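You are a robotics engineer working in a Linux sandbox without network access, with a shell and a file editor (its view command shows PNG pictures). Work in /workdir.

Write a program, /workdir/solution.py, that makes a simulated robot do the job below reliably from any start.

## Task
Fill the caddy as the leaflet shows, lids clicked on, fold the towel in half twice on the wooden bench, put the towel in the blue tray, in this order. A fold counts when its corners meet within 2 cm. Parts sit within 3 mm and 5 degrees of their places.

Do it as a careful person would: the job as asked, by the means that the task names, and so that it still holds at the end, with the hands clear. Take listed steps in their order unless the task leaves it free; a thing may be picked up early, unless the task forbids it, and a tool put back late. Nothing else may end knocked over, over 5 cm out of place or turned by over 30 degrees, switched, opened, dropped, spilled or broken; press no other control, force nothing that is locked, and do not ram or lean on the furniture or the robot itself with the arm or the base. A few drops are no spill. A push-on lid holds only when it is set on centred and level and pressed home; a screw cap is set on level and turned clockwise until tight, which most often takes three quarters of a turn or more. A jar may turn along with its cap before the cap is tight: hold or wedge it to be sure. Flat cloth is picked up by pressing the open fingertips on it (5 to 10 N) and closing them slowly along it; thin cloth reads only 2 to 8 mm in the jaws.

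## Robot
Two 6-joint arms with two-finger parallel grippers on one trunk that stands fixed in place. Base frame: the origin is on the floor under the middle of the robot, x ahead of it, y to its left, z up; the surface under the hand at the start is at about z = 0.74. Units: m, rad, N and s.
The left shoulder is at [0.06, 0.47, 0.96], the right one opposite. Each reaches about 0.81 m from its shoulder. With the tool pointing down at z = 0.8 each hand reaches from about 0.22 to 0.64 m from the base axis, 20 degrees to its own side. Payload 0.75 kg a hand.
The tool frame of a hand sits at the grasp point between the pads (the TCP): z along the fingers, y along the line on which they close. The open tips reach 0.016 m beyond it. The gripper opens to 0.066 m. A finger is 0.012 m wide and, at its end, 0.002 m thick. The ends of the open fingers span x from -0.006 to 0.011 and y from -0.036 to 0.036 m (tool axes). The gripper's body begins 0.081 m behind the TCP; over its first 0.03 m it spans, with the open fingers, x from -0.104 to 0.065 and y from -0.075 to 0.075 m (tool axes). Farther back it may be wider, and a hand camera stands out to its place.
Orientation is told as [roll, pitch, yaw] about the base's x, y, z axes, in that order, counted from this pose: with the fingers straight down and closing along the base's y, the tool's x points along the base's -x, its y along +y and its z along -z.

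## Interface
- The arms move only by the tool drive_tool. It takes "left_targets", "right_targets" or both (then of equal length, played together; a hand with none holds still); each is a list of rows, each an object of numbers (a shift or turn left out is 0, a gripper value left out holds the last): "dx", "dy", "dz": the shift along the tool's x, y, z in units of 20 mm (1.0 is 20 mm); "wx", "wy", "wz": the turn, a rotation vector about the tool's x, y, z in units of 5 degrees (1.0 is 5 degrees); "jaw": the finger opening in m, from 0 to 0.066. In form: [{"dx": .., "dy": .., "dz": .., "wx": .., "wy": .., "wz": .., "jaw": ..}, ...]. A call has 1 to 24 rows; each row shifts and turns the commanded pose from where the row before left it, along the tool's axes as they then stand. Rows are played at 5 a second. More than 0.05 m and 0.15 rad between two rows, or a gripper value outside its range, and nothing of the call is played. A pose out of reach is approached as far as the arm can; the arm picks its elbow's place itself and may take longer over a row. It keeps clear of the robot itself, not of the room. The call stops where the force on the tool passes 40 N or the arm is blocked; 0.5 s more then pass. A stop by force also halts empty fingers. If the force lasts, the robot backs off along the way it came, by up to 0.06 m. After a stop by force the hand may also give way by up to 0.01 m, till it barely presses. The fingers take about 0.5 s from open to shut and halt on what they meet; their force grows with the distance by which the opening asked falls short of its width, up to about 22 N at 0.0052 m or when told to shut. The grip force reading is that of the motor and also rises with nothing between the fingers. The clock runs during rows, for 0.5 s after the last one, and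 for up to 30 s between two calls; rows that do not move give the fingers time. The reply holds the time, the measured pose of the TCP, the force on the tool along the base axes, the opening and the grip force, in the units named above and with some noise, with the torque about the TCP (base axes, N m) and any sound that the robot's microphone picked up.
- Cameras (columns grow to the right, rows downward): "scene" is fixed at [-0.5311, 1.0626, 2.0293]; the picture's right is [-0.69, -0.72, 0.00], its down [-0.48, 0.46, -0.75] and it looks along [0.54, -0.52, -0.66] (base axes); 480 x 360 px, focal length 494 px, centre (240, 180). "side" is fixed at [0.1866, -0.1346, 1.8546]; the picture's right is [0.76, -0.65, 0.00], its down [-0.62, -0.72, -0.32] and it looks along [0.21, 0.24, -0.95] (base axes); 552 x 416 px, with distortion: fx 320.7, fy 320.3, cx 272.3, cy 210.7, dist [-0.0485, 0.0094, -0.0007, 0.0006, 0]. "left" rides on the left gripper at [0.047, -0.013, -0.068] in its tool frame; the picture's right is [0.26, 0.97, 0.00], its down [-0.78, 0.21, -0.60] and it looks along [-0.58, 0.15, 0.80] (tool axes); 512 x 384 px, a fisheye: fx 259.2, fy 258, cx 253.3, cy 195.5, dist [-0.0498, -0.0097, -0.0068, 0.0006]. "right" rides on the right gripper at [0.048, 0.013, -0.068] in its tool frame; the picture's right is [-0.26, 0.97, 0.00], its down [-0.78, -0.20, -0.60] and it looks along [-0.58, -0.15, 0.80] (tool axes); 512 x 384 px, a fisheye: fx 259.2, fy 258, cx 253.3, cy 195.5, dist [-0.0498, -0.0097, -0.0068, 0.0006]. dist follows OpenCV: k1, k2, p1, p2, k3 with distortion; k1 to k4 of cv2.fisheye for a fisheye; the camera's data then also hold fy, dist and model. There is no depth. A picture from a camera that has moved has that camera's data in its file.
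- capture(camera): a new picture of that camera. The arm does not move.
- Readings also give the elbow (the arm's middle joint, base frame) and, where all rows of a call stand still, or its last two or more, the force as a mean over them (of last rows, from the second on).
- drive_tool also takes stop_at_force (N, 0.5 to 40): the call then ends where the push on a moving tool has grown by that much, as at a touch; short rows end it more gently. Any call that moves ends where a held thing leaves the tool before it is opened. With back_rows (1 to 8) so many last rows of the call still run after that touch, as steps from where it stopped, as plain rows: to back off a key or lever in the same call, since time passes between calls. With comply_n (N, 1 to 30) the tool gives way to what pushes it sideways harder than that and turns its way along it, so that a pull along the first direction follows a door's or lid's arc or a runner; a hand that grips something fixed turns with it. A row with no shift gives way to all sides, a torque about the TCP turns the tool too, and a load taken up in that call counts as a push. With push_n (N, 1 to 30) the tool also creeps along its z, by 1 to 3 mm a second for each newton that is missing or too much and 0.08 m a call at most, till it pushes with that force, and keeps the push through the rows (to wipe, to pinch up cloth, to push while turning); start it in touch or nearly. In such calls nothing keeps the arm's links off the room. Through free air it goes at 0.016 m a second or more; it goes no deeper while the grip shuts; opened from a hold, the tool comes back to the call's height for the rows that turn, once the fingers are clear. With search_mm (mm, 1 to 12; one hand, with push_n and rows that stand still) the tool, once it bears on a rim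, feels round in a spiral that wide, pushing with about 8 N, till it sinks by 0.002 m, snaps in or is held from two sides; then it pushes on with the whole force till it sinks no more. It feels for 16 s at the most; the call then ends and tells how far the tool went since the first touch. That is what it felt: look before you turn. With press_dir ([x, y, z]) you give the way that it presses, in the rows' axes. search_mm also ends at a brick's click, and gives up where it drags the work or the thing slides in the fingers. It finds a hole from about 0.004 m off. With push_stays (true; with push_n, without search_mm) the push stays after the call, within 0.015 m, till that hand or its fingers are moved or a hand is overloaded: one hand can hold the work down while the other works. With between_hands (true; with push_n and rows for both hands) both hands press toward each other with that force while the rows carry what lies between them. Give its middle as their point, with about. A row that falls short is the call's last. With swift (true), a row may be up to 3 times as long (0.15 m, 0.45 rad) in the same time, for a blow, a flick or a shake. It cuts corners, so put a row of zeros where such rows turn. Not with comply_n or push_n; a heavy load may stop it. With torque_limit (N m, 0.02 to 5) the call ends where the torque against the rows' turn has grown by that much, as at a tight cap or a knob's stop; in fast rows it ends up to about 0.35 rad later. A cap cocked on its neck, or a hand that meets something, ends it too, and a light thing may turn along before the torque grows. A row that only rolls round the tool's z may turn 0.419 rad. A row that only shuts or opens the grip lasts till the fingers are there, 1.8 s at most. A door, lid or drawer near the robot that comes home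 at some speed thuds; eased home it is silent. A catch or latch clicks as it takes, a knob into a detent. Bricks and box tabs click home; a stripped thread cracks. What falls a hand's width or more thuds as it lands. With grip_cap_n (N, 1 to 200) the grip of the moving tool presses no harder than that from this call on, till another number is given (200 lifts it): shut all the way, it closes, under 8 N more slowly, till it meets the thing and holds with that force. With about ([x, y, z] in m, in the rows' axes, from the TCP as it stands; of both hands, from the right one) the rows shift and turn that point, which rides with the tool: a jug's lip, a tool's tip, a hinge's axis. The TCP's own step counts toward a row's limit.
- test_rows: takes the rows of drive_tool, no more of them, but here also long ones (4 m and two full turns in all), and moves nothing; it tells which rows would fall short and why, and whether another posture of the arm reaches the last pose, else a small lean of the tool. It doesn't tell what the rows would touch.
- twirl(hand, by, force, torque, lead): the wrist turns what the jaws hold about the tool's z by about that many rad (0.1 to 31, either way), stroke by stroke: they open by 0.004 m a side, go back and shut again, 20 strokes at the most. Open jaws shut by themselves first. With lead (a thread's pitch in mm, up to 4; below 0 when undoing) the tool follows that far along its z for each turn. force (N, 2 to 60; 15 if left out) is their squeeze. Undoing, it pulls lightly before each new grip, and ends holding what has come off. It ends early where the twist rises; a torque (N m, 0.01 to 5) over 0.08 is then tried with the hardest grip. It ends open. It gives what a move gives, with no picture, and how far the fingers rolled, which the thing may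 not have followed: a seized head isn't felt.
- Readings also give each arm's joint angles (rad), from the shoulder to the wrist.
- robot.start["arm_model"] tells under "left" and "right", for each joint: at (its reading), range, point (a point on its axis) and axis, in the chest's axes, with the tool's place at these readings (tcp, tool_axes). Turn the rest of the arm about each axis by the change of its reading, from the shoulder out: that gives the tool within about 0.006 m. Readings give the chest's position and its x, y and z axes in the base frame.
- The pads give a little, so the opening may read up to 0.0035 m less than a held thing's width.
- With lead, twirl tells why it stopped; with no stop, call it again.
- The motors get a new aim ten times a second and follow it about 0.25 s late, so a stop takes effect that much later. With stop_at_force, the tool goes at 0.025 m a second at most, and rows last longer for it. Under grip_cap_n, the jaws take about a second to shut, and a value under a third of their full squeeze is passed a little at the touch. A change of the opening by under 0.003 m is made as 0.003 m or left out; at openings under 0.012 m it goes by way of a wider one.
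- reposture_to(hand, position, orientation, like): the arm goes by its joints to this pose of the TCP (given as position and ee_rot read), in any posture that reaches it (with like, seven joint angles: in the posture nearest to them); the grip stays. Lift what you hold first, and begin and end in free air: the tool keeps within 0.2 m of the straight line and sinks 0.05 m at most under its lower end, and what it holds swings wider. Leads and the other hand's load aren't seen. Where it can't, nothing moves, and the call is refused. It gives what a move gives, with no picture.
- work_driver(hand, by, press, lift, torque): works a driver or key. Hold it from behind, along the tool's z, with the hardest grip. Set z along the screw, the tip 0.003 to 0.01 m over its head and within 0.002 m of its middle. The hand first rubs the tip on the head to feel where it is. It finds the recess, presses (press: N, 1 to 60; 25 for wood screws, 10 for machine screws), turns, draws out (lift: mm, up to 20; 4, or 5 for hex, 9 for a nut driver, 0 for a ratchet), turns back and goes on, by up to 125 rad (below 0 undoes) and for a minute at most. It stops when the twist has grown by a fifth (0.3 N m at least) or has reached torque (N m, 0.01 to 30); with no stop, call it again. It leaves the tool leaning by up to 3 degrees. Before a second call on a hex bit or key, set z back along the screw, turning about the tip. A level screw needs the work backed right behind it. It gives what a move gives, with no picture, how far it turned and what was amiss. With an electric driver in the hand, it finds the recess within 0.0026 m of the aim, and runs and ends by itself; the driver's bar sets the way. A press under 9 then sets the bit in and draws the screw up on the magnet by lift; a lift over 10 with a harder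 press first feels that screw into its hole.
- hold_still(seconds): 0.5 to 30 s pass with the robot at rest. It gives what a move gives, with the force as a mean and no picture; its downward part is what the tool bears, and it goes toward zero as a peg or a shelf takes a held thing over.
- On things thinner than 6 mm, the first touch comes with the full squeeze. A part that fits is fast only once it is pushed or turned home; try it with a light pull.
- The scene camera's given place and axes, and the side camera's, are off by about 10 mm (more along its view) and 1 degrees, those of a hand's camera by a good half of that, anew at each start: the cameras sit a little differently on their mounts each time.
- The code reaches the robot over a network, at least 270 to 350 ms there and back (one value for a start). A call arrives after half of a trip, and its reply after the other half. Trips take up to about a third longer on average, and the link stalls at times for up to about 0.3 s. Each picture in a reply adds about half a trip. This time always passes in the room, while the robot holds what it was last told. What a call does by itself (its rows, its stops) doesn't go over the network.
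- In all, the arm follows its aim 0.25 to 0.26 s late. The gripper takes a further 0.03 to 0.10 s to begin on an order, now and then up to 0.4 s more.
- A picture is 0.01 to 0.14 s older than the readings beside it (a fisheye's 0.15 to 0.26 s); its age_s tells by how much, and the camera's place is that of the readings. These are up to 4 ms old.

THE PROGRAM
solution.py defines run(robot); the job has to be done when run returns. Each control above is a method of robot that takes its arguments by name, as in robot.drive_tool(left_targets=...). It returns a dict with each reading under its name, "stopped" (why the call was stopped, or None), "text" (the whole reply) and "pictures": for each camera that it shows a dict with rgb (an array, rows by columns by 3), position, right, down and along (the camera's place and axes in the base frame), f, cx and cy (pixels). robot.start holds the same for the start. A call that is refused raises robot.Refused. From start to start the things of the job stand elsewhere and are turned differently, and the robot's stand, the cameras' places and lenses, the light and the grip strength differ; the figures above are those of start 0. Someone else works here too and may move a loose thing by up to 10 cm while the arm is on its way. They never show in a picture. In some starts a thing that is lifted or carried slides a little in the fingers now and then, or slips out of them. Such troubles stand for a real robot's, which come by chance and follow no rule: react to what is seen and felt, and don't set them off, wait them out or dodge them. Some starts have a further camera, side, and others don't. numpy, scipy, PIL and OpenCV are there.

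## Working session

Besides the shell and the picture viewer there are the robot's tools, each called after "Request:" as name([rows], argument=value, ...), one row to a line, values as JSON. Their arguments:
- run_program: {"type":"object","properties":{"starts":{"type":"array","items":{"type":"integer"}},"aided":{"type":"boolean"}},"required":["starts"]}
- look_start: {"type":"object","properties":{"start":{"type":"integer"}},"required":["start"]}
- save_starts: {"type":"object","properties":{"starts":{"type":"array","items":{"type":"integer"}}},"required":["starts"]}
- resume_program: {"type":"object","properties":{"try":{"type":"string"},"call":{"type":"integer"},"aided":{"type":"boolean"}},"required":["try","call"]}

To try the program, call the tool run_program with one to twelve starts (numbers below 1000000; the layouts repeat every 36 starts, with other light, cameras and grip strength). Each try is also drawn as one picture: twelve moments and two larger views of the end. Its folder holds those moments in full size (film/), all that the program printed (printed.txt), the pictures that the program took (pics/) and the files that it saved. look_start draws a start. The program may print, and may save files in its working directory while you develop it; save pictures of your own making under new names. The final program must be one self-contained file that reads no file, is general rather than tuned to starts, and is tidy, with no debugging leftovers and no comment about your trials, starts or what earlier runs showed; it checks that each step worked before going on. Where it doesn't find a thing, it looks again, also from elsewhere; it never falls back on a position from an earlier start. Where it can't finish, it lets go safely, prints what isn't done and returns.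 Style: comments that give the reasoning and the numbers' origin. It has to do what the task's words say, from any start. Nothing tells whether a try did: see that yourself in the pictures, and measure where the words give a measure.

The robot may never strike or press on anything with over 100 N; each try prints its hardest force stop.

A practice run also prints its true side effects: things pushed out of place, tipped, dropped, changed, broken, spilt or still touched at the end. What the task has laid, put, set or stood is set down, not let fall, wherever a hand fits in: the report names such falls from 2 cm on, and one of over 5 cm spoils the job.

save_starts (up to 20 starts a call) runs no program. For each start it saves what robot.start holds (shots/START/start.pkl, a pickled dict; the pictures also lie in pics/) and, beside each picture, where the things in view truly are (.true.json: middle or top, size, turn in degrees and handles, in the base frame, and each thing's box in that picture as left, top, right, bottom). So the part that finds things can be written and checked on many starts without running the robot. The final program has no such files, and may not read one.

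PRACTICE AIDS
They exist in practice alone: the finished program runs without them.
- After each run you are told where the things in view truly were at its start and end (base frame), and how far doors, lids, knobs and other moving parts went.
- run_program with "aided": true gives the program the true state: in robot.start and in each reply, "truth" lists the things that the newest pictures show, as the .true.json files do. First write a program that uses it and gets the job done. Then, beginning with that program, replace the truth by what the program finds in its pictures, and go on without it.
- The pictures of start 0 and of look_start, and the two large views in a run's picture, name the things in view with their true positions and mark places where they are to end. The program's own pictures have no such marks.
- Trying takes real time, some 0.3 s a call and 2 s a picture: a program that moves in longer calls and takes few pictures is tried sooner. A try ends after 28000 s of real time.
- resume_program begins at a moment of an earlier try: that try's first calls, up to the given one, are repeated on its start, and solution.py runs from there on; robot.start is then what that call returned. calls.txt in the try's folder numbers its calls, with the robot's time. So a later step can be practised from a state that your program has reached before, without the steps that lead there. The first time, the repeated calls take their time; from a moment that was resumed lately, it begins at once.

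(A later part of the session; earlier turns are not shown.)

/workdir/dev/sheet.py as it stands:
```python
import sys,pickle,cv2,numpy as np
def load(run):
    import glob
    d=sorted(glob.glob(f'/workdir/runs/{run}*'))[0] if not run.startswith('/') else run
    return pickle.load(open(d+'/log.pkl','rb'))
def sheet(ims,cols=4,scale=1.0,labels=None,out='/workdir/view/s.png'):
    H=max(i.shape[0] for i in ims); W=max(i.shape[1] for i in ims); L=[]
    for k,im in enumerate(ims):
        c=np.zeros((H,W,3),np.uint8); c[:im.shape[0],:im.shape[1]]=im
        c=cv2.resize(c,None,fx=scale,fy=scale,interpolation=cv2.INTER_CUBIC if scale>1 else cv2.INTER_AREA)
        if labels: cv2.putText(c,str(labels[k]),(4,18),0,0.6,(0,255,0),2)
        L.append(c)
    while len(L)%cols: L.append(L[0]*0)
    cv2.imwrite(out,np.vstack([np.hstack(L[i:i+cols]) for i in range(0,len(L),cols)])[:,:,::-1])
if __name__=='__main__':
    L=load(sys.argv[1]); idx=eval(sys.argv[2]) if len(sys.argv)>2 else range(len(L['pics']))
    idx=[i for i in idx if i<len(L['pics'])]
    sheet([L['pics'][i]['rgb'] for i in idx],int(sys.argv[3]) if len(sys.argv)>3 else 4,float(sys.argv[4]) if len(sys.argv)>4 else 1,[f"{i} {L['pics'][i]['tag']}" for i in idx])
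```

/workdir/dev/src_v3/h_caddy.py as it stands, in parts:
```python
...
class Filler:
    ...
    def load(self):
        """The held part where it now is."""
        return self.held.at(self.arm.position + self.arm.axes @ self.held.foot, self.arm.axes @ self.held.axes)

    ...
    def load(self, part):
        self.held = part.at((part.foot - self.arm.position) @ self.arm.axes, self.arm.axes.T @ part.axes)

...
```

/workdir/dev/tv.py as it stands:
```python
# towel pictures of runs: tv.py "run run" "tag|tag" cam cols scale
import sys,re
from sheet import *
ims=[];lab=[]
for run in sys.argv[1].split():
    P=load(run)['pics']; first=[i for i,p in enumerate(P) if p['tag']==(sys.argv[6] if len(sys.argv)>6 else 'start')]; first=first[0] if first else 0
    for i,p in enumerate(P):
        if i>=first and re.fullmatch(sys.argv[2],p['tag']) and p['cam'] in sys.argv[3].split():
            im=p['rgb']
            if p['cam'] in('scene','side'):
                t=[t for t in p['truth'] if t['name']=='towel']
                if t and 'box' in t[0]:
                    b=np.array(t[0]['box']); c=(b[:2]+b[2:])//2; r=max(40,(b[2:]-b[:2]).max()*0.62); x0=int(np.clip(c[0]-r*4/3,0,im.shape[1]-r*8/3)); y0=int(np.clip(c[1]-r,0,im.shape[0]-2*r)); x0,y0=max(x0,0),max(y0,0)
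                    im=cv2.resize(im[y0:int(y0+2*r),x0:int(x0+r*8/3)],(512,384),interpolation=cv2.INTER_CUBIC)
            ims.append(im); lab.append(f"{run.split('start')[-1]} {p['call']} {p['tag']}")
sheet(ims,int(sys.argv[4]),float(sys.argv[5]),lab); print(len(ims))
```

Request:
run_program(starts=[146,147,148,149,150,151,152,153], aided=true)

```text
start 146: the program ran to its end; ended at 145 s after 73 calls; force stops 0; side effects: none; picture: runs/062_start146/film.png
truly, at the start (base frame, m): topping caddy middle [0.423, 0.366, 0.755], turned -88.0 degrees; syrup bottle middle [0.606, 0.498, 0.799], turned -50.0 degrees; oil bottle middle [0.54, 0.392, 0.799], turned 175.0 degrees; sugar shaker middle [0.693, 0.428, 0.772], turned 12.0 degrees; cocoa shaker middle [0.63, 0.382, 0.772], turned 100.0 degrees; bottle lid middle [0.324, 0.53, 0.757], turned -134.0 degrees; bottle lid middle [0.423, 0.567, 0.757], turned 80.0 degrees; shaker lid middle [0.526, 0.542, 0.747], turned 5.0 degrees; shaker lid middle [0.57, 0.312, 0.747], turned -76.0 degrees; towel middle [0.452, 0.054, 0.741], its own corners [[0.286, -0.179, 0.741], [0.604, -0.183, 0.741], [0.611, 0.279, 0.741], [0.294, 0.282, 0.743]], 100% lying open; wooden bench top [0.56, 0.05, 0.74], turned -90.0 degrees; blue tray top [0.415, -0.315, 0.745], turned -90.0 degrees; blue tray middle [0.415, -0.315, 0.755], turned -90.0 degrees
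truly, at the end (base frame, m): topping caddy middle [0.423, 0.366, 0.755], turned -88.0 degrees; syrup bottle middle [0.606, 0.498, 0.799], turned -50.0 degrees; oil bottle middle [0.54, 0.392, 0.799], turned 175.0 degrees; sugar shaker middle [0.693, 0.428, 0.772], turned 12.0 degrees; cocoa shaker middle [0.63, 0.382, 0.772], turned 100.0 degrees; bottle lid middle [0.324, 0.53, 0.757], turned -134.0 degrees; bottle lid middle [0.423, 0.567, 0.757], turned 80.0 degrees; shaker lid middle [0.526, 0.542, 0.747], turned 5.0 degrees; shaker lid middle [0.57, 0.312, 0.747], turned -76.0 degrees; towel middle [0.385, -0.331, 0.753], its own corners [[0.455, -0.223, 0.752], [0.458, -0.226, 0.751], [0.454, -0.219, 0.747], [0.454, -0.226, 0.746]], 24% lying open; wooden bench top [0.56, 0.05, 0.74], turned -90.0 degrees; blue tray top [0.415, -0.315, 0.745], turned -90.0 degrees; blue tray middle [0.415, -0.315, 0.755], turned -90.0 degrees

start 147: the program ran to its end; ended at 150 s after 73 calls; force stops 0; side effects: none; picture: runs/062_start147/film.png
truly, at the start (base frame, m): topping caddy middle [0.272, 0.323, 0.755], turned -91.0 degrees; syrup bottle middle [0.478, 0.332, 0.799], turned 111.0 degrees; oil bottle middle [0.569, 0.428, 0.799], turned 66.0 degrees; sugar shaker middle [0.389, 0.399, 0.772], turned 84.0 degrees; cocoa shaker middle [0.486, 0.532, 0.772], turned -131.0 degrees; bottle lid middle [0.453, 0.456, 0.757], turned 95.0 degrees; bottle lid middle [0.381, 0.471, 0.757], turned 12.0 degrees; shaker lid middle [0.383, 0.283, 0.747], turned -26.0 degrees; shaker lid middle [0.645, 0.349, 0.747], turned -134.0 degrees; towel middle [0.402, 0.004, 0.741], its own corners [[0.236, -0.229, 0.741], [0.554, -0.233, 0.741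], [0.561, 0.229, 0.741], [0.244, 0.232, 0.743]], 100% lying open; wooden bench top [0.51, 0.0, 0.74], turned -90.0 degrees; blue tray top [0.365, -0.365, 0.745], turned -90.0 degrees; topping set leaflet middle [0.728, 0.064, 0.873], turned -96.0 degrees; blue tray middle [0.365, -0.365, 0.755], turned -90.0 degrees
truly, at the end (base frame, m): topping caddy middle [0.272, 0.323, 0.755], turned -91.0 degrees; syrup bottle middle [0.478, 0.332, 0.799], turned 111.0 degrees; oil bottle middle [0.569, 0.428, 0.799], turned 66.0 degrees; sugar shaker middle [0.389, 0.399, 0.772], turned 84.0 degrees; cocoa shaker middle [0.486, 0.532, 0.772], turned -131.0 degrees; bottle lid middle [0.453, 0.456, 0.757], turned 95.0 degrees; bottle lid middle [0.381, 0.471, 0.757], turned 12.0 degrees; shaker lid middle [0.383, 0.283, 0.747], turned -26.0 degrees; shaker lid middle [0.645, 0.349, 0.747], turned -134.0 degrees; towel middle [0.386, -0.371, 0.751], its own corners [[0.466, -0.269, 0.751], [0.47, -0.267, 0.75], [0.469, -0.27, 0.748], [0.47, -0.278, 0.746]], 24% lying open; wooden bench top [0.51, 0.0, 0.74], turned -90.0 degrees; blue tray top [0.365, -0.365, 0.745], turned -90.0 degrees; blue tray middle [0.365, -0.365, 0.755], turned -90.0 degrees

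start 148: the program ran to its end; ended at 143 s after 73 calls; force stops 0; side effects: none; picture: runs/062_start148/film.png
truly, at the start (base frame, m): topping caddy middle [0.308, 0.408, 0.755], turned -85.0 degrees; syrup bottle middle [0.539, 0.469, 0.799], turned 88.0 degrees; oil bottle middle [0.344, 0.546, 0.799], turned 67.0 degrees; sugar shaker middle [0.419, 0.569, 0.772], turned -48.0 degrees; cocoa shaker middle [0.753, 0.49, 0.772], turned -7.0 degrees; bottle lid middle [0.438, 0.406, 0.757], turned -171.0 degrees; bottle lid middle [0.62, 0.515, 0.757], turned -66.0 degrees; shaker lid middle [0.527, 0.317, 0.747], turned -124.0 degrees; shaker lid middle [0.595, 0.349, 0.747], turned 77.0 degrees; towel middle [0.41, 0.055, 0.741], its own corners [[0.234, -0.171, 0.741], [0.551, -0.188, 0.741], [0.579, 0.272, 0.741], [0.262, 0.29, 0.743]], 100% lying open; wooden bench top [0.56, 0.05, 0.74], turned -90.0 degrees; blue tray top [0.415, -0.315, 0.745], turned -90.0 degrees; blue tray middle [0.415, -0.315, 0.755], turned -90.0 degrees
truly, at the end (base frame, m): topping caddy middle [0.308, 0.408, 0.755], turned -85.0 degrees; syrup bottle middle [0.539, 0.469, 0.799], turned 88.0 degrees; oil bottle middle [0.344, 0.546, 0.799], turned 67.0 degrees; sugar shaker middle [0.419, 0.569, 0.772], turned -48.0 degrees; cocoa shaker middle [0.753, 0.49, 0.772], turned -7.0 degrees; bottle lid middle [0.438, 0.406, 0.757], turned -171.0 degrees; bottle lid middle [0.62, 0.515, 0.757], turned -66.0 degrees; shaker lid middle [0.527, 0.317, 0.747], turned -124.0 degrees; shaker lid middle [0.595, 0.349, 0.747], turned 77.0 degrees; towel middle [0.373, -0.328, 0.753], its own corners [[0.435, -0.222, 0.752], [0.435, -0.223, 0.751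], [0.433, -0.212, 0.755], [0.435, -0.214, 0.746]], 24% lying open; wooden bench top [0.56, 0.05, 0.74], turned -90.0 degrees; blue tray top [0.415, -0.315, 0.745], turned -90.0 degrees; blue tray middle [0.415, -0.315, 0.755], turned -90.0 degrees

start 149: the program ran to its end; ended at 142 s after 73 calls; force stops 0; side effects: none; picture: runs/062_start149/film.png
truly, at the start (base frame, m): topping caddy middle [0.326, 0.36, 0.755], turned -92.0 degrees; syrup bottle middle [0.797, 0.372, 0.799], turned -175.0 degrees; oil bottle middle [0.639, 0.44, 0.799], turned 38.0 degrees; sugar shaker middle [0.671, 0.339, 0.772], turned 57.0 degrees; cocoa shaker middle [0.341, 0.502, 0.772], turned 148.0 degrees; bottle lid middle [0.447, 0.574, 0.757], turned -73.0 degrees; bottle lid middle [0.656, 0.53, 0.757], turned 168.0 degrees; shaker lid middle [0.504, 0.312, 0.747], turned 3.0 degrees; shaker lid middle [0.553, 0.389, 0.747], turned 26.0 degrees; towel middle [0.402, 0.053, 0.741], its own corners [[0.232, -0.177, 0.741], [0.55, -0.186, 0.741], [0.565, 0.275, 0.741], [0.248, 0.284, 0.743]], 100% lying open; wooden bench top [0.56, 0.05, 0.74], turned -90.0 degrees; blue tray top [0.415, -0.315, 0.745], turned -90.0 degrees; blue tray middle [0.415, -0.315, 0.755], turned -90.0 degrees
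truly, at the end (base frame, m): topping caddy middle [0.326, 0.36, 0.755], turned -92.0 degrees; syrup bottle middle [0.797, 0.372, 0.799], turned -175.0 degrees; oil bottle middle [0.639, 0.44, 0.799], turned 38.0 degrees; sugar shaker middle [0.671, 0.339, 0.772], turned 57.0 degrees; cocoa shaker middle [0.341, 0.502, 0.772], turned 148.0 degrees; bottle lid middle [0.447, 0.574, 0.757], turned -73.0 degrees; bottle lid middle [0.656, 0.53, 0.757], turned 168.0 degrees; shaker lid middle [0.504, 0.312, 0.747], turned 3.0 degrees; shaker lid middle [0.553, 0.389, 0.747], turned 26.0 degrees; towel middle [0.386, -0.329, 0.753], its own corners [[0.462, -0.225, 0.752], [0.457, -0.225, 0.75], [0.46, -0.225, 0.747], [0.461, -0.234, 0.746]], 24% lying open; wooden bench top [0.56, 0.05, 0.74], turned -90.0 degrees; blue tray top [0.415, -0.315, 0.745], turned -90.0 degrees; blue tray middle [0.415, -0.315, 0.755], turned -90.0 degrees

start 150: the program ran to its end; ended at 144 s after 73 calls; force stops 0; side effects: none; picture: runs/062_start150/film.png
truly, at the start (base frame, m): topping caddy middle [0.337, 0.37, 0.755], turned -92.0 degrees; syrup bottle middle [0.439, 0.573, 0.799], turned 39.0 degrees; oil bottle middle [0.773, 0.398, 0.799], turned -78.0 degrees; sugar shaker middle [0.636, 0.378, 0.772], turned 166.0 degrees; cocoa shaker middle [0.462, 0.465, 0.772], turned -72.0 degrees; bottle lid middle [0.442, 0.341, 0.757], turned 148.0 degrees; bottle lid middle [0.468, 0.402, 0.757], turned -90.0 degrees; shaker lid middle [0.526, 0.35, 0.747], turned -95.0 degrees; shaker lid middle [0.64, 0.475, 0.747], turned -62.0 degrees; towel middle [0.452, 0.054, 0.741], its own corners [[0.286, -0.179, 0.741], [0.604, -0.183, 0.741],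 [0.611, 0.279, 0.741], [0.294, 0.282, 0.743]], 100% lying open; wooden bench top [0.56, 0.05, 0.74], turned -90.0 degrees; blue tray top [0.415, -0.315, 0.745], turned -90.0 degrees; blue tray middle [0.415, -0.315, 0.755], turned -90.0 degrees
truly, at the end (base frame, m): topping caddy middle [0.337, 0.37, 0.755], turned -92.0 degrees; syrup bottle middle [0.439, 0.573, 0.799], turned 39.0 degrees; oil bottle middle [0.773, 0.398, 0.799], turned -78.0 degrees; sugar shaker middle [0.636, 0.378, 0.772], turned 166.0 degrees; cocoa shaker middle [0.462, 0.465, 0.772], turned -72.0 degrees; bottle lid middle [0.442, 0.341, 0.757], turned 148.0 degrees; bottle lid middle [0.468, 0.402, 0.757], turned -90.0 degrees; shaker lid middle [0.526, 0.35, 0.747], turned -95.0 degrees; shaker lid middle [0.64, 0.475, 0.747], turned -62.0 degrees; towel middle [0.369, -0.325, 0.752], its own corners [[0.432, -0.221, 0.757], [0.431, -0.216, 0.758], [0.431, -0.212, 0.758], [0.433, -0.214, 0.746]], 24% lying open; wooden bench top [0.56, 0.05, 0.74], turned -90.0 degrees; blue tray top [0.415, -0.315, 0.745], turned -90.0 degrees; blue tray middle [0.415, -0.315, 0.755], turned -90.0 degrees

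start 151: the program ran to its end; ended at 212 s after 119 calls; force stops 3, the hardest at 40 N; side effects: none; picture: runs/062_start151/film.png
truly, at the start (base frame, m): topping caddy middle [0.368, 0.35, 0.755], turned -89.0 degrees; syrup bottle middle [0.695, 0.237, 0.799], turned 51.0 degrees; oil bottle middle [0.442, 0.468, 0.799], turned 106.0 degrees; sugar shaker middle [0.619, 0.446, 0.772], turned 172.0 degrees; cocoa shaker middle [0.533, 0.55, 0.772], turned -130.0 degrees; bottle lid middle [0.517, 0.3, 0.757], turned 62.0 degrees; bottle lid middle [0.556, 0.364, 0.757], turned 12.0 degrees; shaker lid middle [0.601, 0.284, 0.747], turned -30.0 degrees; shaker lid middle [0.609, 0.561, 0.747], turned 74.0 degrees; towel middle [0.532, -0.008, 0.741], its own corners [[0.365, -0.24, 0.741], [0.682, -0.246, 0.741], [0.692, 0.216, 0.741], [0.375, 0.221, 0.743]], 100% lying open; wooden bench top [0.61, 0.0, 0.74], turned -90.0 degrees; blue tray top [0.465, -0.365, 0.745], turned -90.0 degrees
truly, at the end (base frame, m): topping caddy middle [0.368, 0.35, 0.755], turned -89.0 degrees; syrup bottle middle [0.695, 0.237, 0.799], turned 51.0 degrees; oil bottle middle [0.442, 0.468, 0.799], turned 106.0 degrees; sugar shaker middle [0.619, 0.446, 0.772], turned 172.0 degrees; cocoa shaker middle [0.533, 0.55, 0.772], turned -130.0 degrees; bottle lid middle [0.517, 0.3, 0.757], turned 62.0 degrees; bottle lid middle [0.556, 0.364, 0.757], turned 12.0 degrees; shaker lid middle [0.601, 0.284, 0.747], turned -30.0 degrees; shaker lid middle [0.609, 0.561, 0.747], turned 74.0 degrees; towel middle [0.429, -0.06, 0.746], its own corners [[0.512, 0.038, 0.744], [0.499, 0.018, 0.744], [0.51, 0.046, 0.742], [0.509, 0.036, 0.741]], 27%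 lying open; wooden bench top [0.61, 0.0, 0.74], turned -90.0 degrees; blue tray top [0.465, -0.365, 0.745], turned -90.0 degrees; blue tray middle [0.465, -0.365, 0.755], turned -90.0 degrees

start 152: the program ran to its end; ended at 144 s after 73 calls; force stops 0; side effects: none; picture: runs/062_start152/film.png
truly, at the start (base frame, m): topping caddy middle [0.323, 0.341, 0.755], turned -92.0 degrees; syrup bottle middle [0.457, 0.288, 0.799], turned -13.0 degrees; oil bottle middle [0.354, 0.463, 0.799], turned 172.0 degrees; sugar shaker middle [0.677, 0.442, 0.772], turned -91.0 degrees; cocoa shaker middle [0.67, 0.264, 0.772], turned -142.0 degrees; bottle lid middle [0.579, 0.365, 0.757], turned 149.0 degrees; bottle lid middle [0.54, 0.428, 0.757], turned -177.0 degrees; shaker lid middle [0.598, 0.258, 0.747], turned -77.0 degrees; shaker lid middle [0.526, 0.294, 0.747], turned -20.0 degrees; towel middle [0.442, -0.055, 0.741], its own corners [[0.281, -0.292, 0.741], [0.599, -0.289, 0.741], [0.596, 0.173, 0.741], [0.279, 0.17, 0.743]], 100% lying open; wooden bench top [0.56, -0.05, 0.74], turned -90.0 degrees; blue tray top [0.415, -0.415, 0.745], turned -90.0 degrees; topping set leaflet middle [0.755, -0.025, 0.873], turned -90.0 degrees
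truly, at the end (base frame, m): topping caddy middle [0.323, 0.341, 0.755], turned -92.0 degrees; syrup bottle middle [0.457, 0.288, 0.799], turned -13.0 degrees; oil bottle middle [0.354, 0.463, 0.799], turned 172.0 degrees; sugar shaker middle [0.677, 0.442, 0.772], turned -91.0 degrees; cocoa shaker middle [0.67, 0.264, 0.772], turned -142.0 degrees; bottle lid middle [0.579, 0.365, 0.757], turned 149.0 degrees; bottle lid middle [0.54, 0.428, 0.757], turned -177.0 degrees; shaker lid middle [0.598, 0.258, 0.747], turned -77.0 degrees; shaker lid middle [0.526, 0.294, 0.747], turned -20.0 degrees; towel middle [0.389, -0.423, 0.752], its own corners [[0.458, -0.316, 0.751], [0.461, -0.315, 0.749], [0.459, -0.313, 0.747], [0.461, -0.319, 0.746]], 24% lying open; wooden bench top [0.56, -0.05, 0.74], turned -90.0 degrees; blue tray top [0.415, -0.415, 0.745], turned -90.0 degrees; blue tray middle [0.415, -0.415, 0.755], turned -90.0 degrees

start 153: the program ran to its end; ended at 174 s after 89 calls; force stops 0; side effects: none; picture: runs/062_start153/film.png
truly, at the start (base frame, m): topping caddy middle [0.35, 0.377, 0.755], turned -94.0 degrees; syrup bottle middle [0.648, 0.343, 0.799], turned -70.0 degrees; oil bottle middle [0.756, 0.324, 0.799], turned 28.0 degrees; sugar shaker middle [0.663, 0.493, 0.772], turned 134.0 degrees; cocoa shaker middle [0.56, 0.347, 0.772], turned -120.0 degrees; bottle lid middle [0.509, 0.447, 0.757], turned -65.0 degrees; bottle lid middle [0.38, 0.505, 0.757], turned 34.0 degrees; shaker lid middle [0.573, 0.502, 0.747], turned 99.0 degrees; shaker lid middle [0.669, 0.417, 0.747], turned 65.0 degrees; towel middle [0.412, 0.053, 0.741], its own corners [[0.262, -0.191, 0.741], [0.579, -0.173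, 0.741], [0.556, 0.288, 0.741], [0.239, 0.27, 0.743]], 100% lying open; wooden bench top [0.56, 0.05, 0.74], turned -90.0 degrees; blue tray top [0.415, -0.315, 0.745], turned -90.0 degrees; blue tray middle [0.415, -0.315, 0.755], turned -90.0 degrees; topping set leaflet middle [0.74, 0.026, 0.873], turned -95.0 degrees
truly, at the end (base frame, m): topping caddy middle [0.35, 0.377, 0.755], turned -94.0 degrees; syrup bottle middle [0.648, 0.343, 0.799], turned -70.0 degrees; oil bottle middle [0.756, 0.324, 0.799], turned 28.0 degrees; sugar shaker middle [0.663, 0.493, 0.772], turned 134.0 degrees; cocoa shaker middle [0.56, 0.347, 0.772], turned -120.0 degrees; bottle lid middle [0.509, 0.447, 0.757], turned -65.0 degrees; bottle lid middle [0.38, 0.505, 0.757], turned 34.0 degrees; shaker lid middle [0.573, 0.502, 0.747], turned 99.0 degrees; shaker lid middle [0.669, 0.417, 0.747], turned 65.0 degrees; towel middle [0.38, -0.326, 0.754], its own corners [[0.458, -0.223, 0.749], [0.453, -0.249, 0.749], [0.449, -0.213, 0.748], [0.447, -0.212, 0.746]], 25% lying open; wooden bench top [0.56, 0.05, 0.74], turned -90.0 degrees; blue tray top [0.415, -0.315, 0.745], turned -90.0 degrees; blue tray middle [0.415, -0.315, 0.755], turned -90.0 degrees
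```

```bash
cd /workdir; python dev/pk.py 062 v; grep -h -E "pinched|room|in tray [0-9]|DONE" runs/062*/out.txt | tr '\n' ' ' | cut -c1-1500
```

```text
146 f1 13,7 2,6 st 462,92 0,0 0,0 0,0 0,0 len  |p4 55,-84 |p5 34,-36 |fold 2 4,6 6,3 2,7 S=9 top 34 |in tray 1,3 4,0 0,7 S=9 top 56 j3.2
     static [0. 3.] bearing -0.5 | (array([-2., 3.]), array([ 2., -24.])) [0. 8.] | (array([-2., 1.]), array([ 5., -11.])) [-4. 15.] | outer [ 3. -0.] True
147 f1 12,7 1,6 st 452,40 0,0 0,0 0,0 0,0 len  |p4 52,-68 |p5 28,-26 |fold 2 -4,7 0,7 1,6 S=10 top 30 |in tray -4,9 0,11 -1,8 S=12 top 45 j1.6
     static [2. 4.] bearing -1.0 | False [0. 0.] | (array([ 1., -0.]), array([-0., -3.])) [0. 3.] | outer [-0. -1.] True
148 f1 14,6 0,7 st 470,96 -1,0 -1,0 -1,0 -1,0 len  |p4 56,-73 |p5 30,-38 |fold 2 3,5 4,0 0,7 S=8 top 33 |in tray 0,-8 0,-9 -2,2 S=12 top 58 j2.5
     static [1. 2.] bearing -2.6 | False [0. 0.] | (array([-1., -0.]), array([ 1., -12.])) [-1. 10.] | outer [ 3. -1.] True
149 f1 19,7 0,8 st 466,77 0,0 0,0 0,0 0,0 len  |p4 46,-70 |p5 20,-26 |fold 2 -2,10 -3,7 0,9 S=12 top 37 |in tray 1,9 -4,9 -1,9 S=11 top 52 j3.0
     static [-0. 4.] bearing -4.7 | (array([ 0., -2.]), array([ 1., -11.])) [0. 4.] | (array([ 2., -3.]), array([-4., -4.])) [3. 9.] | outer [-1. 0.] True
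150 f1 11,6 1,7 st 461,96 0,0 0,0 0,0 0,0 len  |p4 51,-58 |p5 22,-19 |fold 2 0,4 3,0 1,7 S=8 top 34 |in tray -1,-7 -2,-2 -2,2 S=13 top 54 j1.9
     static [-2. 3.] bearing -1.6 | (array([-1., -0.]), array([2., 0.])) [ 0. -0.] | (array([-1., -2.]), array([-5., 4.])) [ 4. -1.] | outer [ 1. -1.] True
151 f1 19,10 1,10 st 512,26 -1,0 -1,0 -1,0 -1,0 len  |p4 34,-70 |p5 14,-34 |fold 2 -2,9 -11,-18 1,10 S=31 top 34 ![95] STOPPED stopped in row 10 (right hand): the force on th ![112] STOPPED stopped in row 6 (right hand): the force on th ![113] STOPPED stopped in
     static [1. 1.] bearing -4.2 | False [0. 0.] | (array([8., 6.]), array([-5., -0.])) [5. 3.] | outer [-1. 0.] True
152 f1 13,7 -1,7 st 464,-10 0,0 0,0 0,0 0,0 len  |p4 54,-62 |p5 28,-18 |fold 2 -1,5 0,4 0,7 S=7 top 38 |in tray -3,3 0,4 -2,6 S=7 top 46 j2.5
     static [1. 5.] bearing -1.0 | (array([0., 3.]), array([ 4., -3.])) [0. 1.] | (array([2., 1.]), array([1., 6.])) [-1. -5.] | outer [0. 0.] True
153 f1 11,4 2,6 st 474,90 0,0 0,0 0,0 0,0 len  |p4 46,-118 |p5 33,-62 |fold 2 10,-1 2,-34 2,6 S=40 top 32 |in tray 11,-11 6,-37 2,-1 S=38 top 57 j2.5
     static [ 4. -1.] bearing -2.6 | (array([ 2., 47.]), array([-28., -34.])) [ 0. 12.] | False [ 0. 12.] | (array([29., -4.]), array([ 15., -67.])) [ 0. 24.] | (array([1., 2.]), array([ 1., -34.])) [-1. 49.] | (array([11., 13.]), array([ 6., -42.])) [ 0. 15.] | (array([ 7., 14.]), array([ 10., -18.])) [-9. 25.] | outer [ 7. -1.] True
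pinched [0.0021, 0.0021] scoop room 0.06882622844160613 29.999999999999996 -0.006499999999999978 pinched [0.0032] in tray 0.8393478260869565 0.0001295001295001295 DONE True 144.0 pinched [0.0025, 0.0025] scoop room 0.05925946770727509 29.999999999999996 -0.0014999999999999731 pinched [0.0016] in tray 0.8665217391304348 0.0 DONE True 148.4 pinched [0.0023, 0.0023] scoop room 0.07300560149993315 29.999999999999996 -0.002499999999999974 pinched [0.0025] in tray 0.841195652173913 0.001292156609381057 DONE True 141.5 pinched [0.0023, 0.0021] scoop room 0.060008969072950426 29.999999999999996 -0.003499999999999975 pinched [0.003] in tray 0.8345652173913044 0.0 DONE True 140.7 pinched [0.0024, 0.0024] scoop room 0.06143499480486892 29.999999999999996 -0.003499999999999975 pinched [0.0019] in tray 0.822391304347826 0.0 DONE True 143.0 pinched [0.0022, 0.0019] scoop room 0.05608056124102593 29.999999999999996 -0.0004999999999999723 pinched [0.0] scoop room 0.057064881338871505 29.999999999999996 -0.0014999999999999731 pinched [0.0] scoop room 0.059033521534562684 29.999999999999996 -0.0004999999999999723 pinched [0.0] scoop room 0.07041735390323442 29.999999999999996 -0.003499999999999975 pinched [0.0] pinched [0.0022, 0.0022] scoop room 0.0574958162268931 29.999999999999996 -0.0004999999999999723 pinched [0.0025] in tray 0.8474999999999999 0.0035911247915865075 DONE True 142.9 pinched [0.0022, 0.002] scoop room 0.06948466926289537 29.999999999999996 -0.006499999999999978 pinched [0.0
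```

```bash
cd /workdir; grep -v "^seen" runs/062_start153/out.txt | cut -c1-170 | sed -n 3,14p;  grep -v "^seen" runs/062_start151/out.txt | cut -c1-200 | sed -n 3,40p; cd dev; python tv.py "062_start150 062_start151 062_start153" "p4|p5|laid" "left" 4 0.9
```

```text
[28] fold 1 corners [[448, -191, 741], [459, -187, 741], [474, 275, 742], [472, 269, 741]] top 0.774 open 0.5 d01 11 d23 6 d03 460 d12 462 
[35] drawn corners [[388, -280, 746], [406, -271, 746], [475, 93, 742], [472, 88, 741]] top 0.87 open 0.39 d01 20 d23 5 d03 377 d12 370 
[38] p4 corners [[494, -53, 743], [493, -53, 741], [474, 93, 742], [472, 88, 741]] top 0.787 open 0.28 d01 2 d23 5 d03 142 d12 147 
[41] p5 corners [[490, -12, 743], [490, -12, 742], [474, 93, 742], [472, 88, 741]] top 0.792 open 0.27 d01 1 d23 5 d03 101 d12 106 
[46] p4 corners [[508, -51, 742], [508, -23, 742], [474, 93, 742], [472, 88, 741]] top 0.798 open 0.28 d01 27 d23 5 d03 143 d12 120 
[49] p5 corners [[505, 23, 742], [501, 28, 741], [474, 94, 742], [472, 88, 741]] top 0.787 open 0.27 d01 6 d23 6 d03 72 d12 71 
[54] p4 corners [[530, -14, 741], [507, -41, 741], [474, 94, 742], [472, 88, 741]] top 0.798 open 0.3 d01 35 d23 6 d03 117 d12 138 
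[57] p5 corners [[513, 45, 741], [499, 13, 741], [474, 94, 742], [472, 88, 741]] top 0.788 open 0.29 d01 34 d23 6 d03 59 d12 84 
[60] p6 corners [[482, 86, 744], [475, 53, 746], [474, 94, 743], [472, 88, 741]] top 0.778 open 0.26 d01 33 d23 6 d03 10 d12 41 
[60] t=123.0  r p=[0.3268 0.084  0.7789] e=[ 1.5 -2.9 -3.6] eR=[-0.5  0.2 -0.1] F=[ 2.6  9.7 -4.5] jaw=0.002
[62] p7 corners [[482, 87, 744], [474, 54, 746], [474, 94, 743], [472, 88, 741]] top 0.774 open 0.26 d01 34 d23 6 d03 10 d12 40 
[62] t=124.8  r p=[0.3269 0.0874 0.7705] e=[1.7 0.7 1.1] eR=[ 0.2 -0.4  0.4] F=[2.4 4.8 3.5] jaw=0.002
[28] fold 1 corners [[485, -244, 742], [504, -234, 741], [506, 227, 742], [505, 217, 741]] top 0.779 open 0.51 d01 21 d23 10 d03 461 d12 461 
[35] drawn corners [[405, -360, 746], [425, -344, 746], [513, 30, 742], [510, 21, 741]] top 0.869 open 0.42 d01 25 d23 9 d03 395 d12 384 
[38] p4 corners [[553, -35, 741], [536, -55, 741], [512, 30, 742], [510, 21, 741]] top 0.781 open 0.31 d01 26 d23 9 d03 70 d12 88 
[41] p5 corners [[531, 4, 741], [519, -21, 743], [511, 31, 742], [510, 21, 741]] top 0.784 open 0.28 d01 27 d23 10 d03 27 d12 52 
[44] p6 corners [[507, 30, 744], [498, 4, 744], [511, 31, 742], [510, 21, 741]] top 0.78 open 0.26 d01 27 d23 10 d03 9 d12 30 
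[44] t=82.7  r p=[0.372  0.0068 0.7836] e=[-0.2  1.3  1.1] eR=[ 0.1  0.1 -0.3] F=[ 6.5 13.4 -4.3] jaw=0.0019
[46] p7 corners [[507, 30, 744], [498, 3, 744], [511, 31, 742], [510, 21, 741]] top 0.772 open 0.26 d01 28 d23 10 d03 9 d12 30 
[46] t=84.6  r p=[0.3721 0.0061 0.772 ] e=[-0.1  0.6  2.5] eR=[ 0.4 -0.1  0.1] F=[-0.6  1.5  2.7] jaw=0.0019
[55] fold 2 corners [[508, 30, 743], [499, 3, 744], [511, 31, 741], [510, 21, 741]] top 0.774 open 0.27 d01 28 d23 10 d03 9 d12 30 
scoop room 0.05608056124102593 29.999999999999996 -0.0004999999999999723
pinched [0.0]
scoop room 0.057064881338871505 29.999999999999996 -0.0014999999999999731
pinched [0.0]
scoop room 0.059033521534562684 29.999999999999996 -0.0004999999999999723
[95] STOPPED stopped in row 10 (right hand): the force on the tool passed its limit at 40 N (the readings are from after the stop); the commanded pose is now the measured one
pinched [0.0]
scoop room 0.07041735390323442 29.999999999999996 -0.003499999999999975
[112] STOPPED stopped in row 6 (right hand): the force on the tool passed its limit at 40 N (the readings are from after the stop); the commanded pose is now the measured one
[113] STOPPED stopped in row 3 (right hand): the force on the tool passed its limit at 40 N (the readings are from after the stop); the commanded pose is now the measured one
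pinched [0.0]
STOP the folded towel cannot be picked up
[119] trouble corners [[512, 38, 744], [499, 18, 744], [510, 46, 742], [509, 36, 741]] top 0.773 open 0.27 d01 23 d23 10 d03 4 d12 30 
13
```

View /workdir/view/s.png

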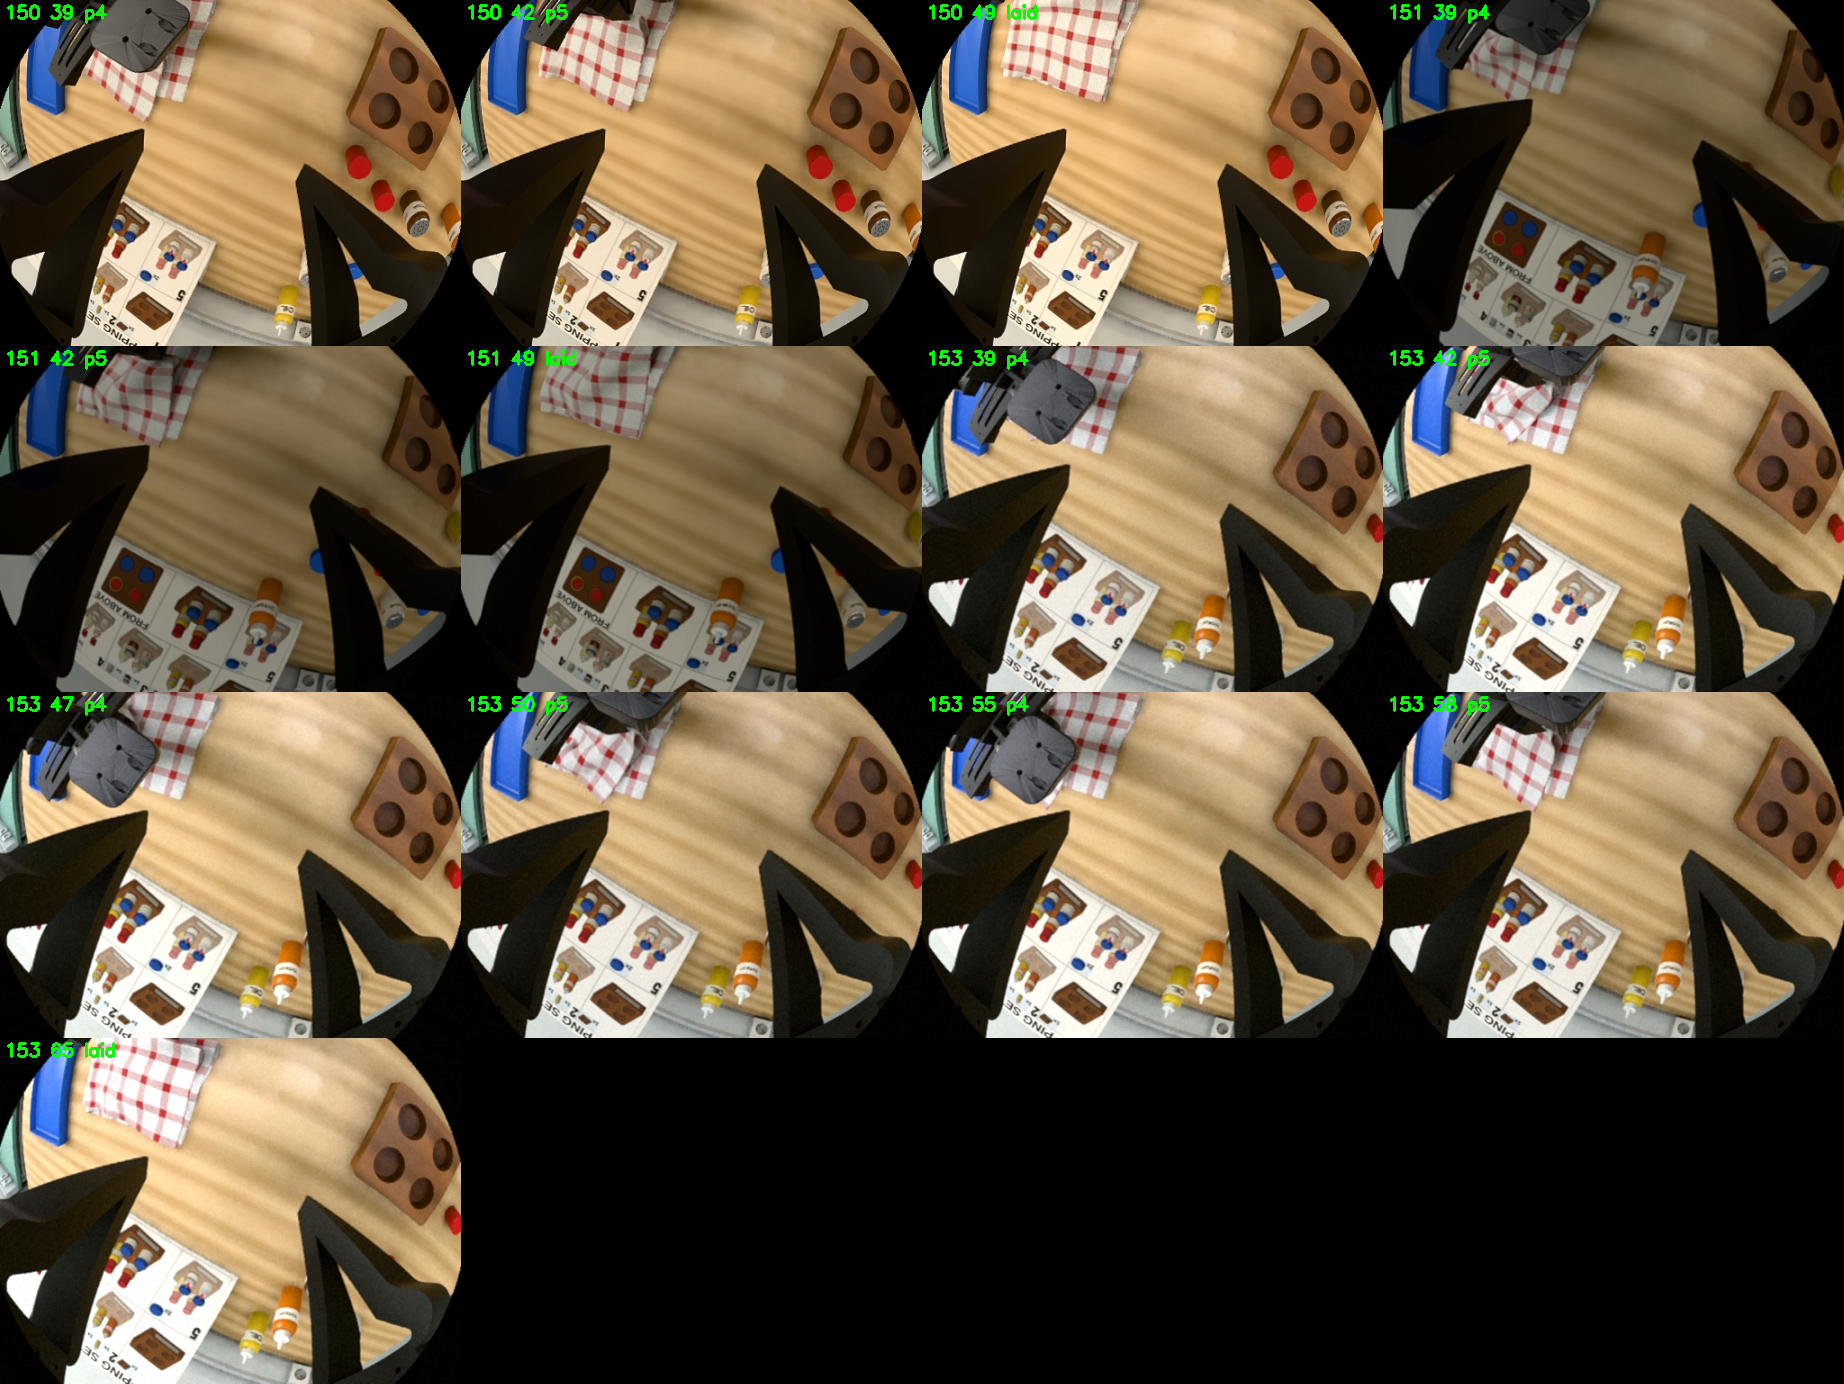

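```bash
cd /workdir; which gcc cc g++ clang tcc; cat > dev/sc.py <<'E'
import sys,pickle,glob,numpy as np
np.set_printoptions(precision=3,suppress=True,linewidth=200)
for d in sys.argv[1:]:
    L=pickle.load(open(f'/workdir/runs/{d}/log.pkl','rb')); print(d)
    hov=[p['call'] for p in L['pics'] if p['tag']=='hover' and p['cam']=='right']
    for h in hov[:2]:
        for i in range(h,h+7):
            r=L['log'][i]['reply']
            if 'right_position' in r: print(' ',i+1,np.array(r['right_position'])*1000,np.degrees(r['right_ee_rot']).round(0),r['right_contact_force'],r['right_opening'],r['right_joint angles'][5])
E
python dev/sc.py 062_start151 062_start150 062_start146; cd dev; python tv.py "062_start150 062_start151 062_start146" "hover|folded towel" "right" 5 0.7
```

```text
062_start151
  58 [ 408.4 -194.6  800.7] [27.  0. -6.] [3.1, 1.8, 2.7] 0.0359 0.586
  59 [ 405.6 -189.7  780.4] [28.  1. -4.] [-5.3, -1.9, 3.6] 0.0359 0.569
  60 [ 413.7 -187.1  780.6] [29. -0. -4.] [-6.3, -2.1, 4.1] 0.0359 0.564
  61 [ 413.4 -188.2  762.6] [29. -0. -4.] [-0.8, -1.4, 6.5] 0.0362 0.532
  62 [ 413.4 -188.6  762.4] [29. -0. -5.] [-4.9, -3.2, 7.7] 0.0354 0.534
  63 [ 413.1 -180.1  753.5] [29.  0. -5.] [-4.2, -5.2, 11.8] 0.0 0.52
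  64 [ 411.7 -176.1  772.6] [29.  0. -4.] [2.2, -0.2, -4.7] 0.0 0.552
  74 [ 411.6 -190.6  806.1] [28.  0. -5.] [2.5, 2.2, 3.2] 0.0359 0.606
  75 [ 410.4 -187.9  781.9] [28.  0. -5.] [1.7, 1.1, 2.4] 0.0359 0.562
  76 [ 410.7 -185.7  778.4] [29.  0. -5.] [-1.7, -0.9, 3.1] 0.0359 0.557
  77 [ 408.6 -186.3  762.4] [29.  0. -4.] [-2.5, -2.4, 9.6] 0.0362 0.541
  78 [ 408.6 -186.6  762.2] [29.  0. -4.] [-7.0, -3.3, 13.4] 0.0354 0.541
  79 [ 411.5 -186.9  752.7] [29.  1. -5.] [-17.3, -19.4, 25.6] 0.0 0.538
  80 [ 405.5 -173.9  768.1] [28.  1. -4.] [-1.8, -1.7, -5.9] 0.0 0.557
062_start150
  58 [ 378.1 -133.9  807.8] [30.  1. -4.] [1.9, 1.2, 1.8] 0.0359 0.552
  59 [ 376.8 -130.4  782.5] [32.  1. -3.] [0.3, 0.0, 3.3] 0.0359 0.522
  60 [ 378.3 -129.6  778.5] [31.  1. -4.] [-5.8, -4.7, 4.0] 0.0359 0.522
  61 [ 378.9 -129.6  767.7] [32.  1. -3.] [-8.6, -9.3, 18.3] 0.0362 0.504
  62 [ 378.8 -130.3  767.3] [32.  1. -3.] [5.3, 4.0, -0.9] 0.0351 0.506
  63 [ 383.8 -122.2  760.2] [32.  1. -5.] [-3.4, -6.3, 12.5] 0.0035 0.49
  64 [ 382.7 -120.5  777.3] [32.  1. -4.] [5.9, 4.6, -6.3] 0.0019 0.52
062_start146
  58 [ 375.3 -124.2  807. ] [30.  0. -7.] [1.8, 1.8, 2.6] 0.0359 0.49
  59 [ 376.2 -124.   782.6] [30. -0. -7.] [-2.6, -2.1, 3.1] 0.0359 0.45
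  60 [ 374.9 -121.9  779.3] [31.  0. -7.] [-3.1, -3.1, 3.1] 0.0359 0.449
  61 [ 373.2 -121.8  764.4] [30.  0. -6.] [-7.3, -7.5, 9.7] 0.0359 0.431
  62 [ 373.2 -122.   764.4] [30.  0. -6.] [2.3, 2.6, -1.2] 0.0355 0.431
  63 [ 377.2 -112.7  756.9] [31.  0. -7.] [-3.7, -6.4, 13.2] 0.004 0.415
  64 [ 376.6 -112.8  773.4] [30.  0. -7.] [4.0, 3.7, -5.3] 0.0032 0.443
12which: no gcc in (/usr/local/sbin:/usr/local/bin:/usr/sbin:/usr/bin:/sbin:/bin)
which: no cc in (/usr/local/sbin:/usr/local/bin:/usr/sbin:/usr/bin:/sbin:/bin)
which: no g++ in (/usr/local/sbin:/usr/local/bin:/usr/sbin:/usr/bin:/sbin:/bin)
which: no clang in (/usr/local/sbin:/usr/local/bin:/usr/sbin:/usr/bin:/sbin:/bin)
which: no tcc in (/usr/local/sbin:/usr/local/bin:/usr/sbin:/usr/bin:/sbin:/bin)
```

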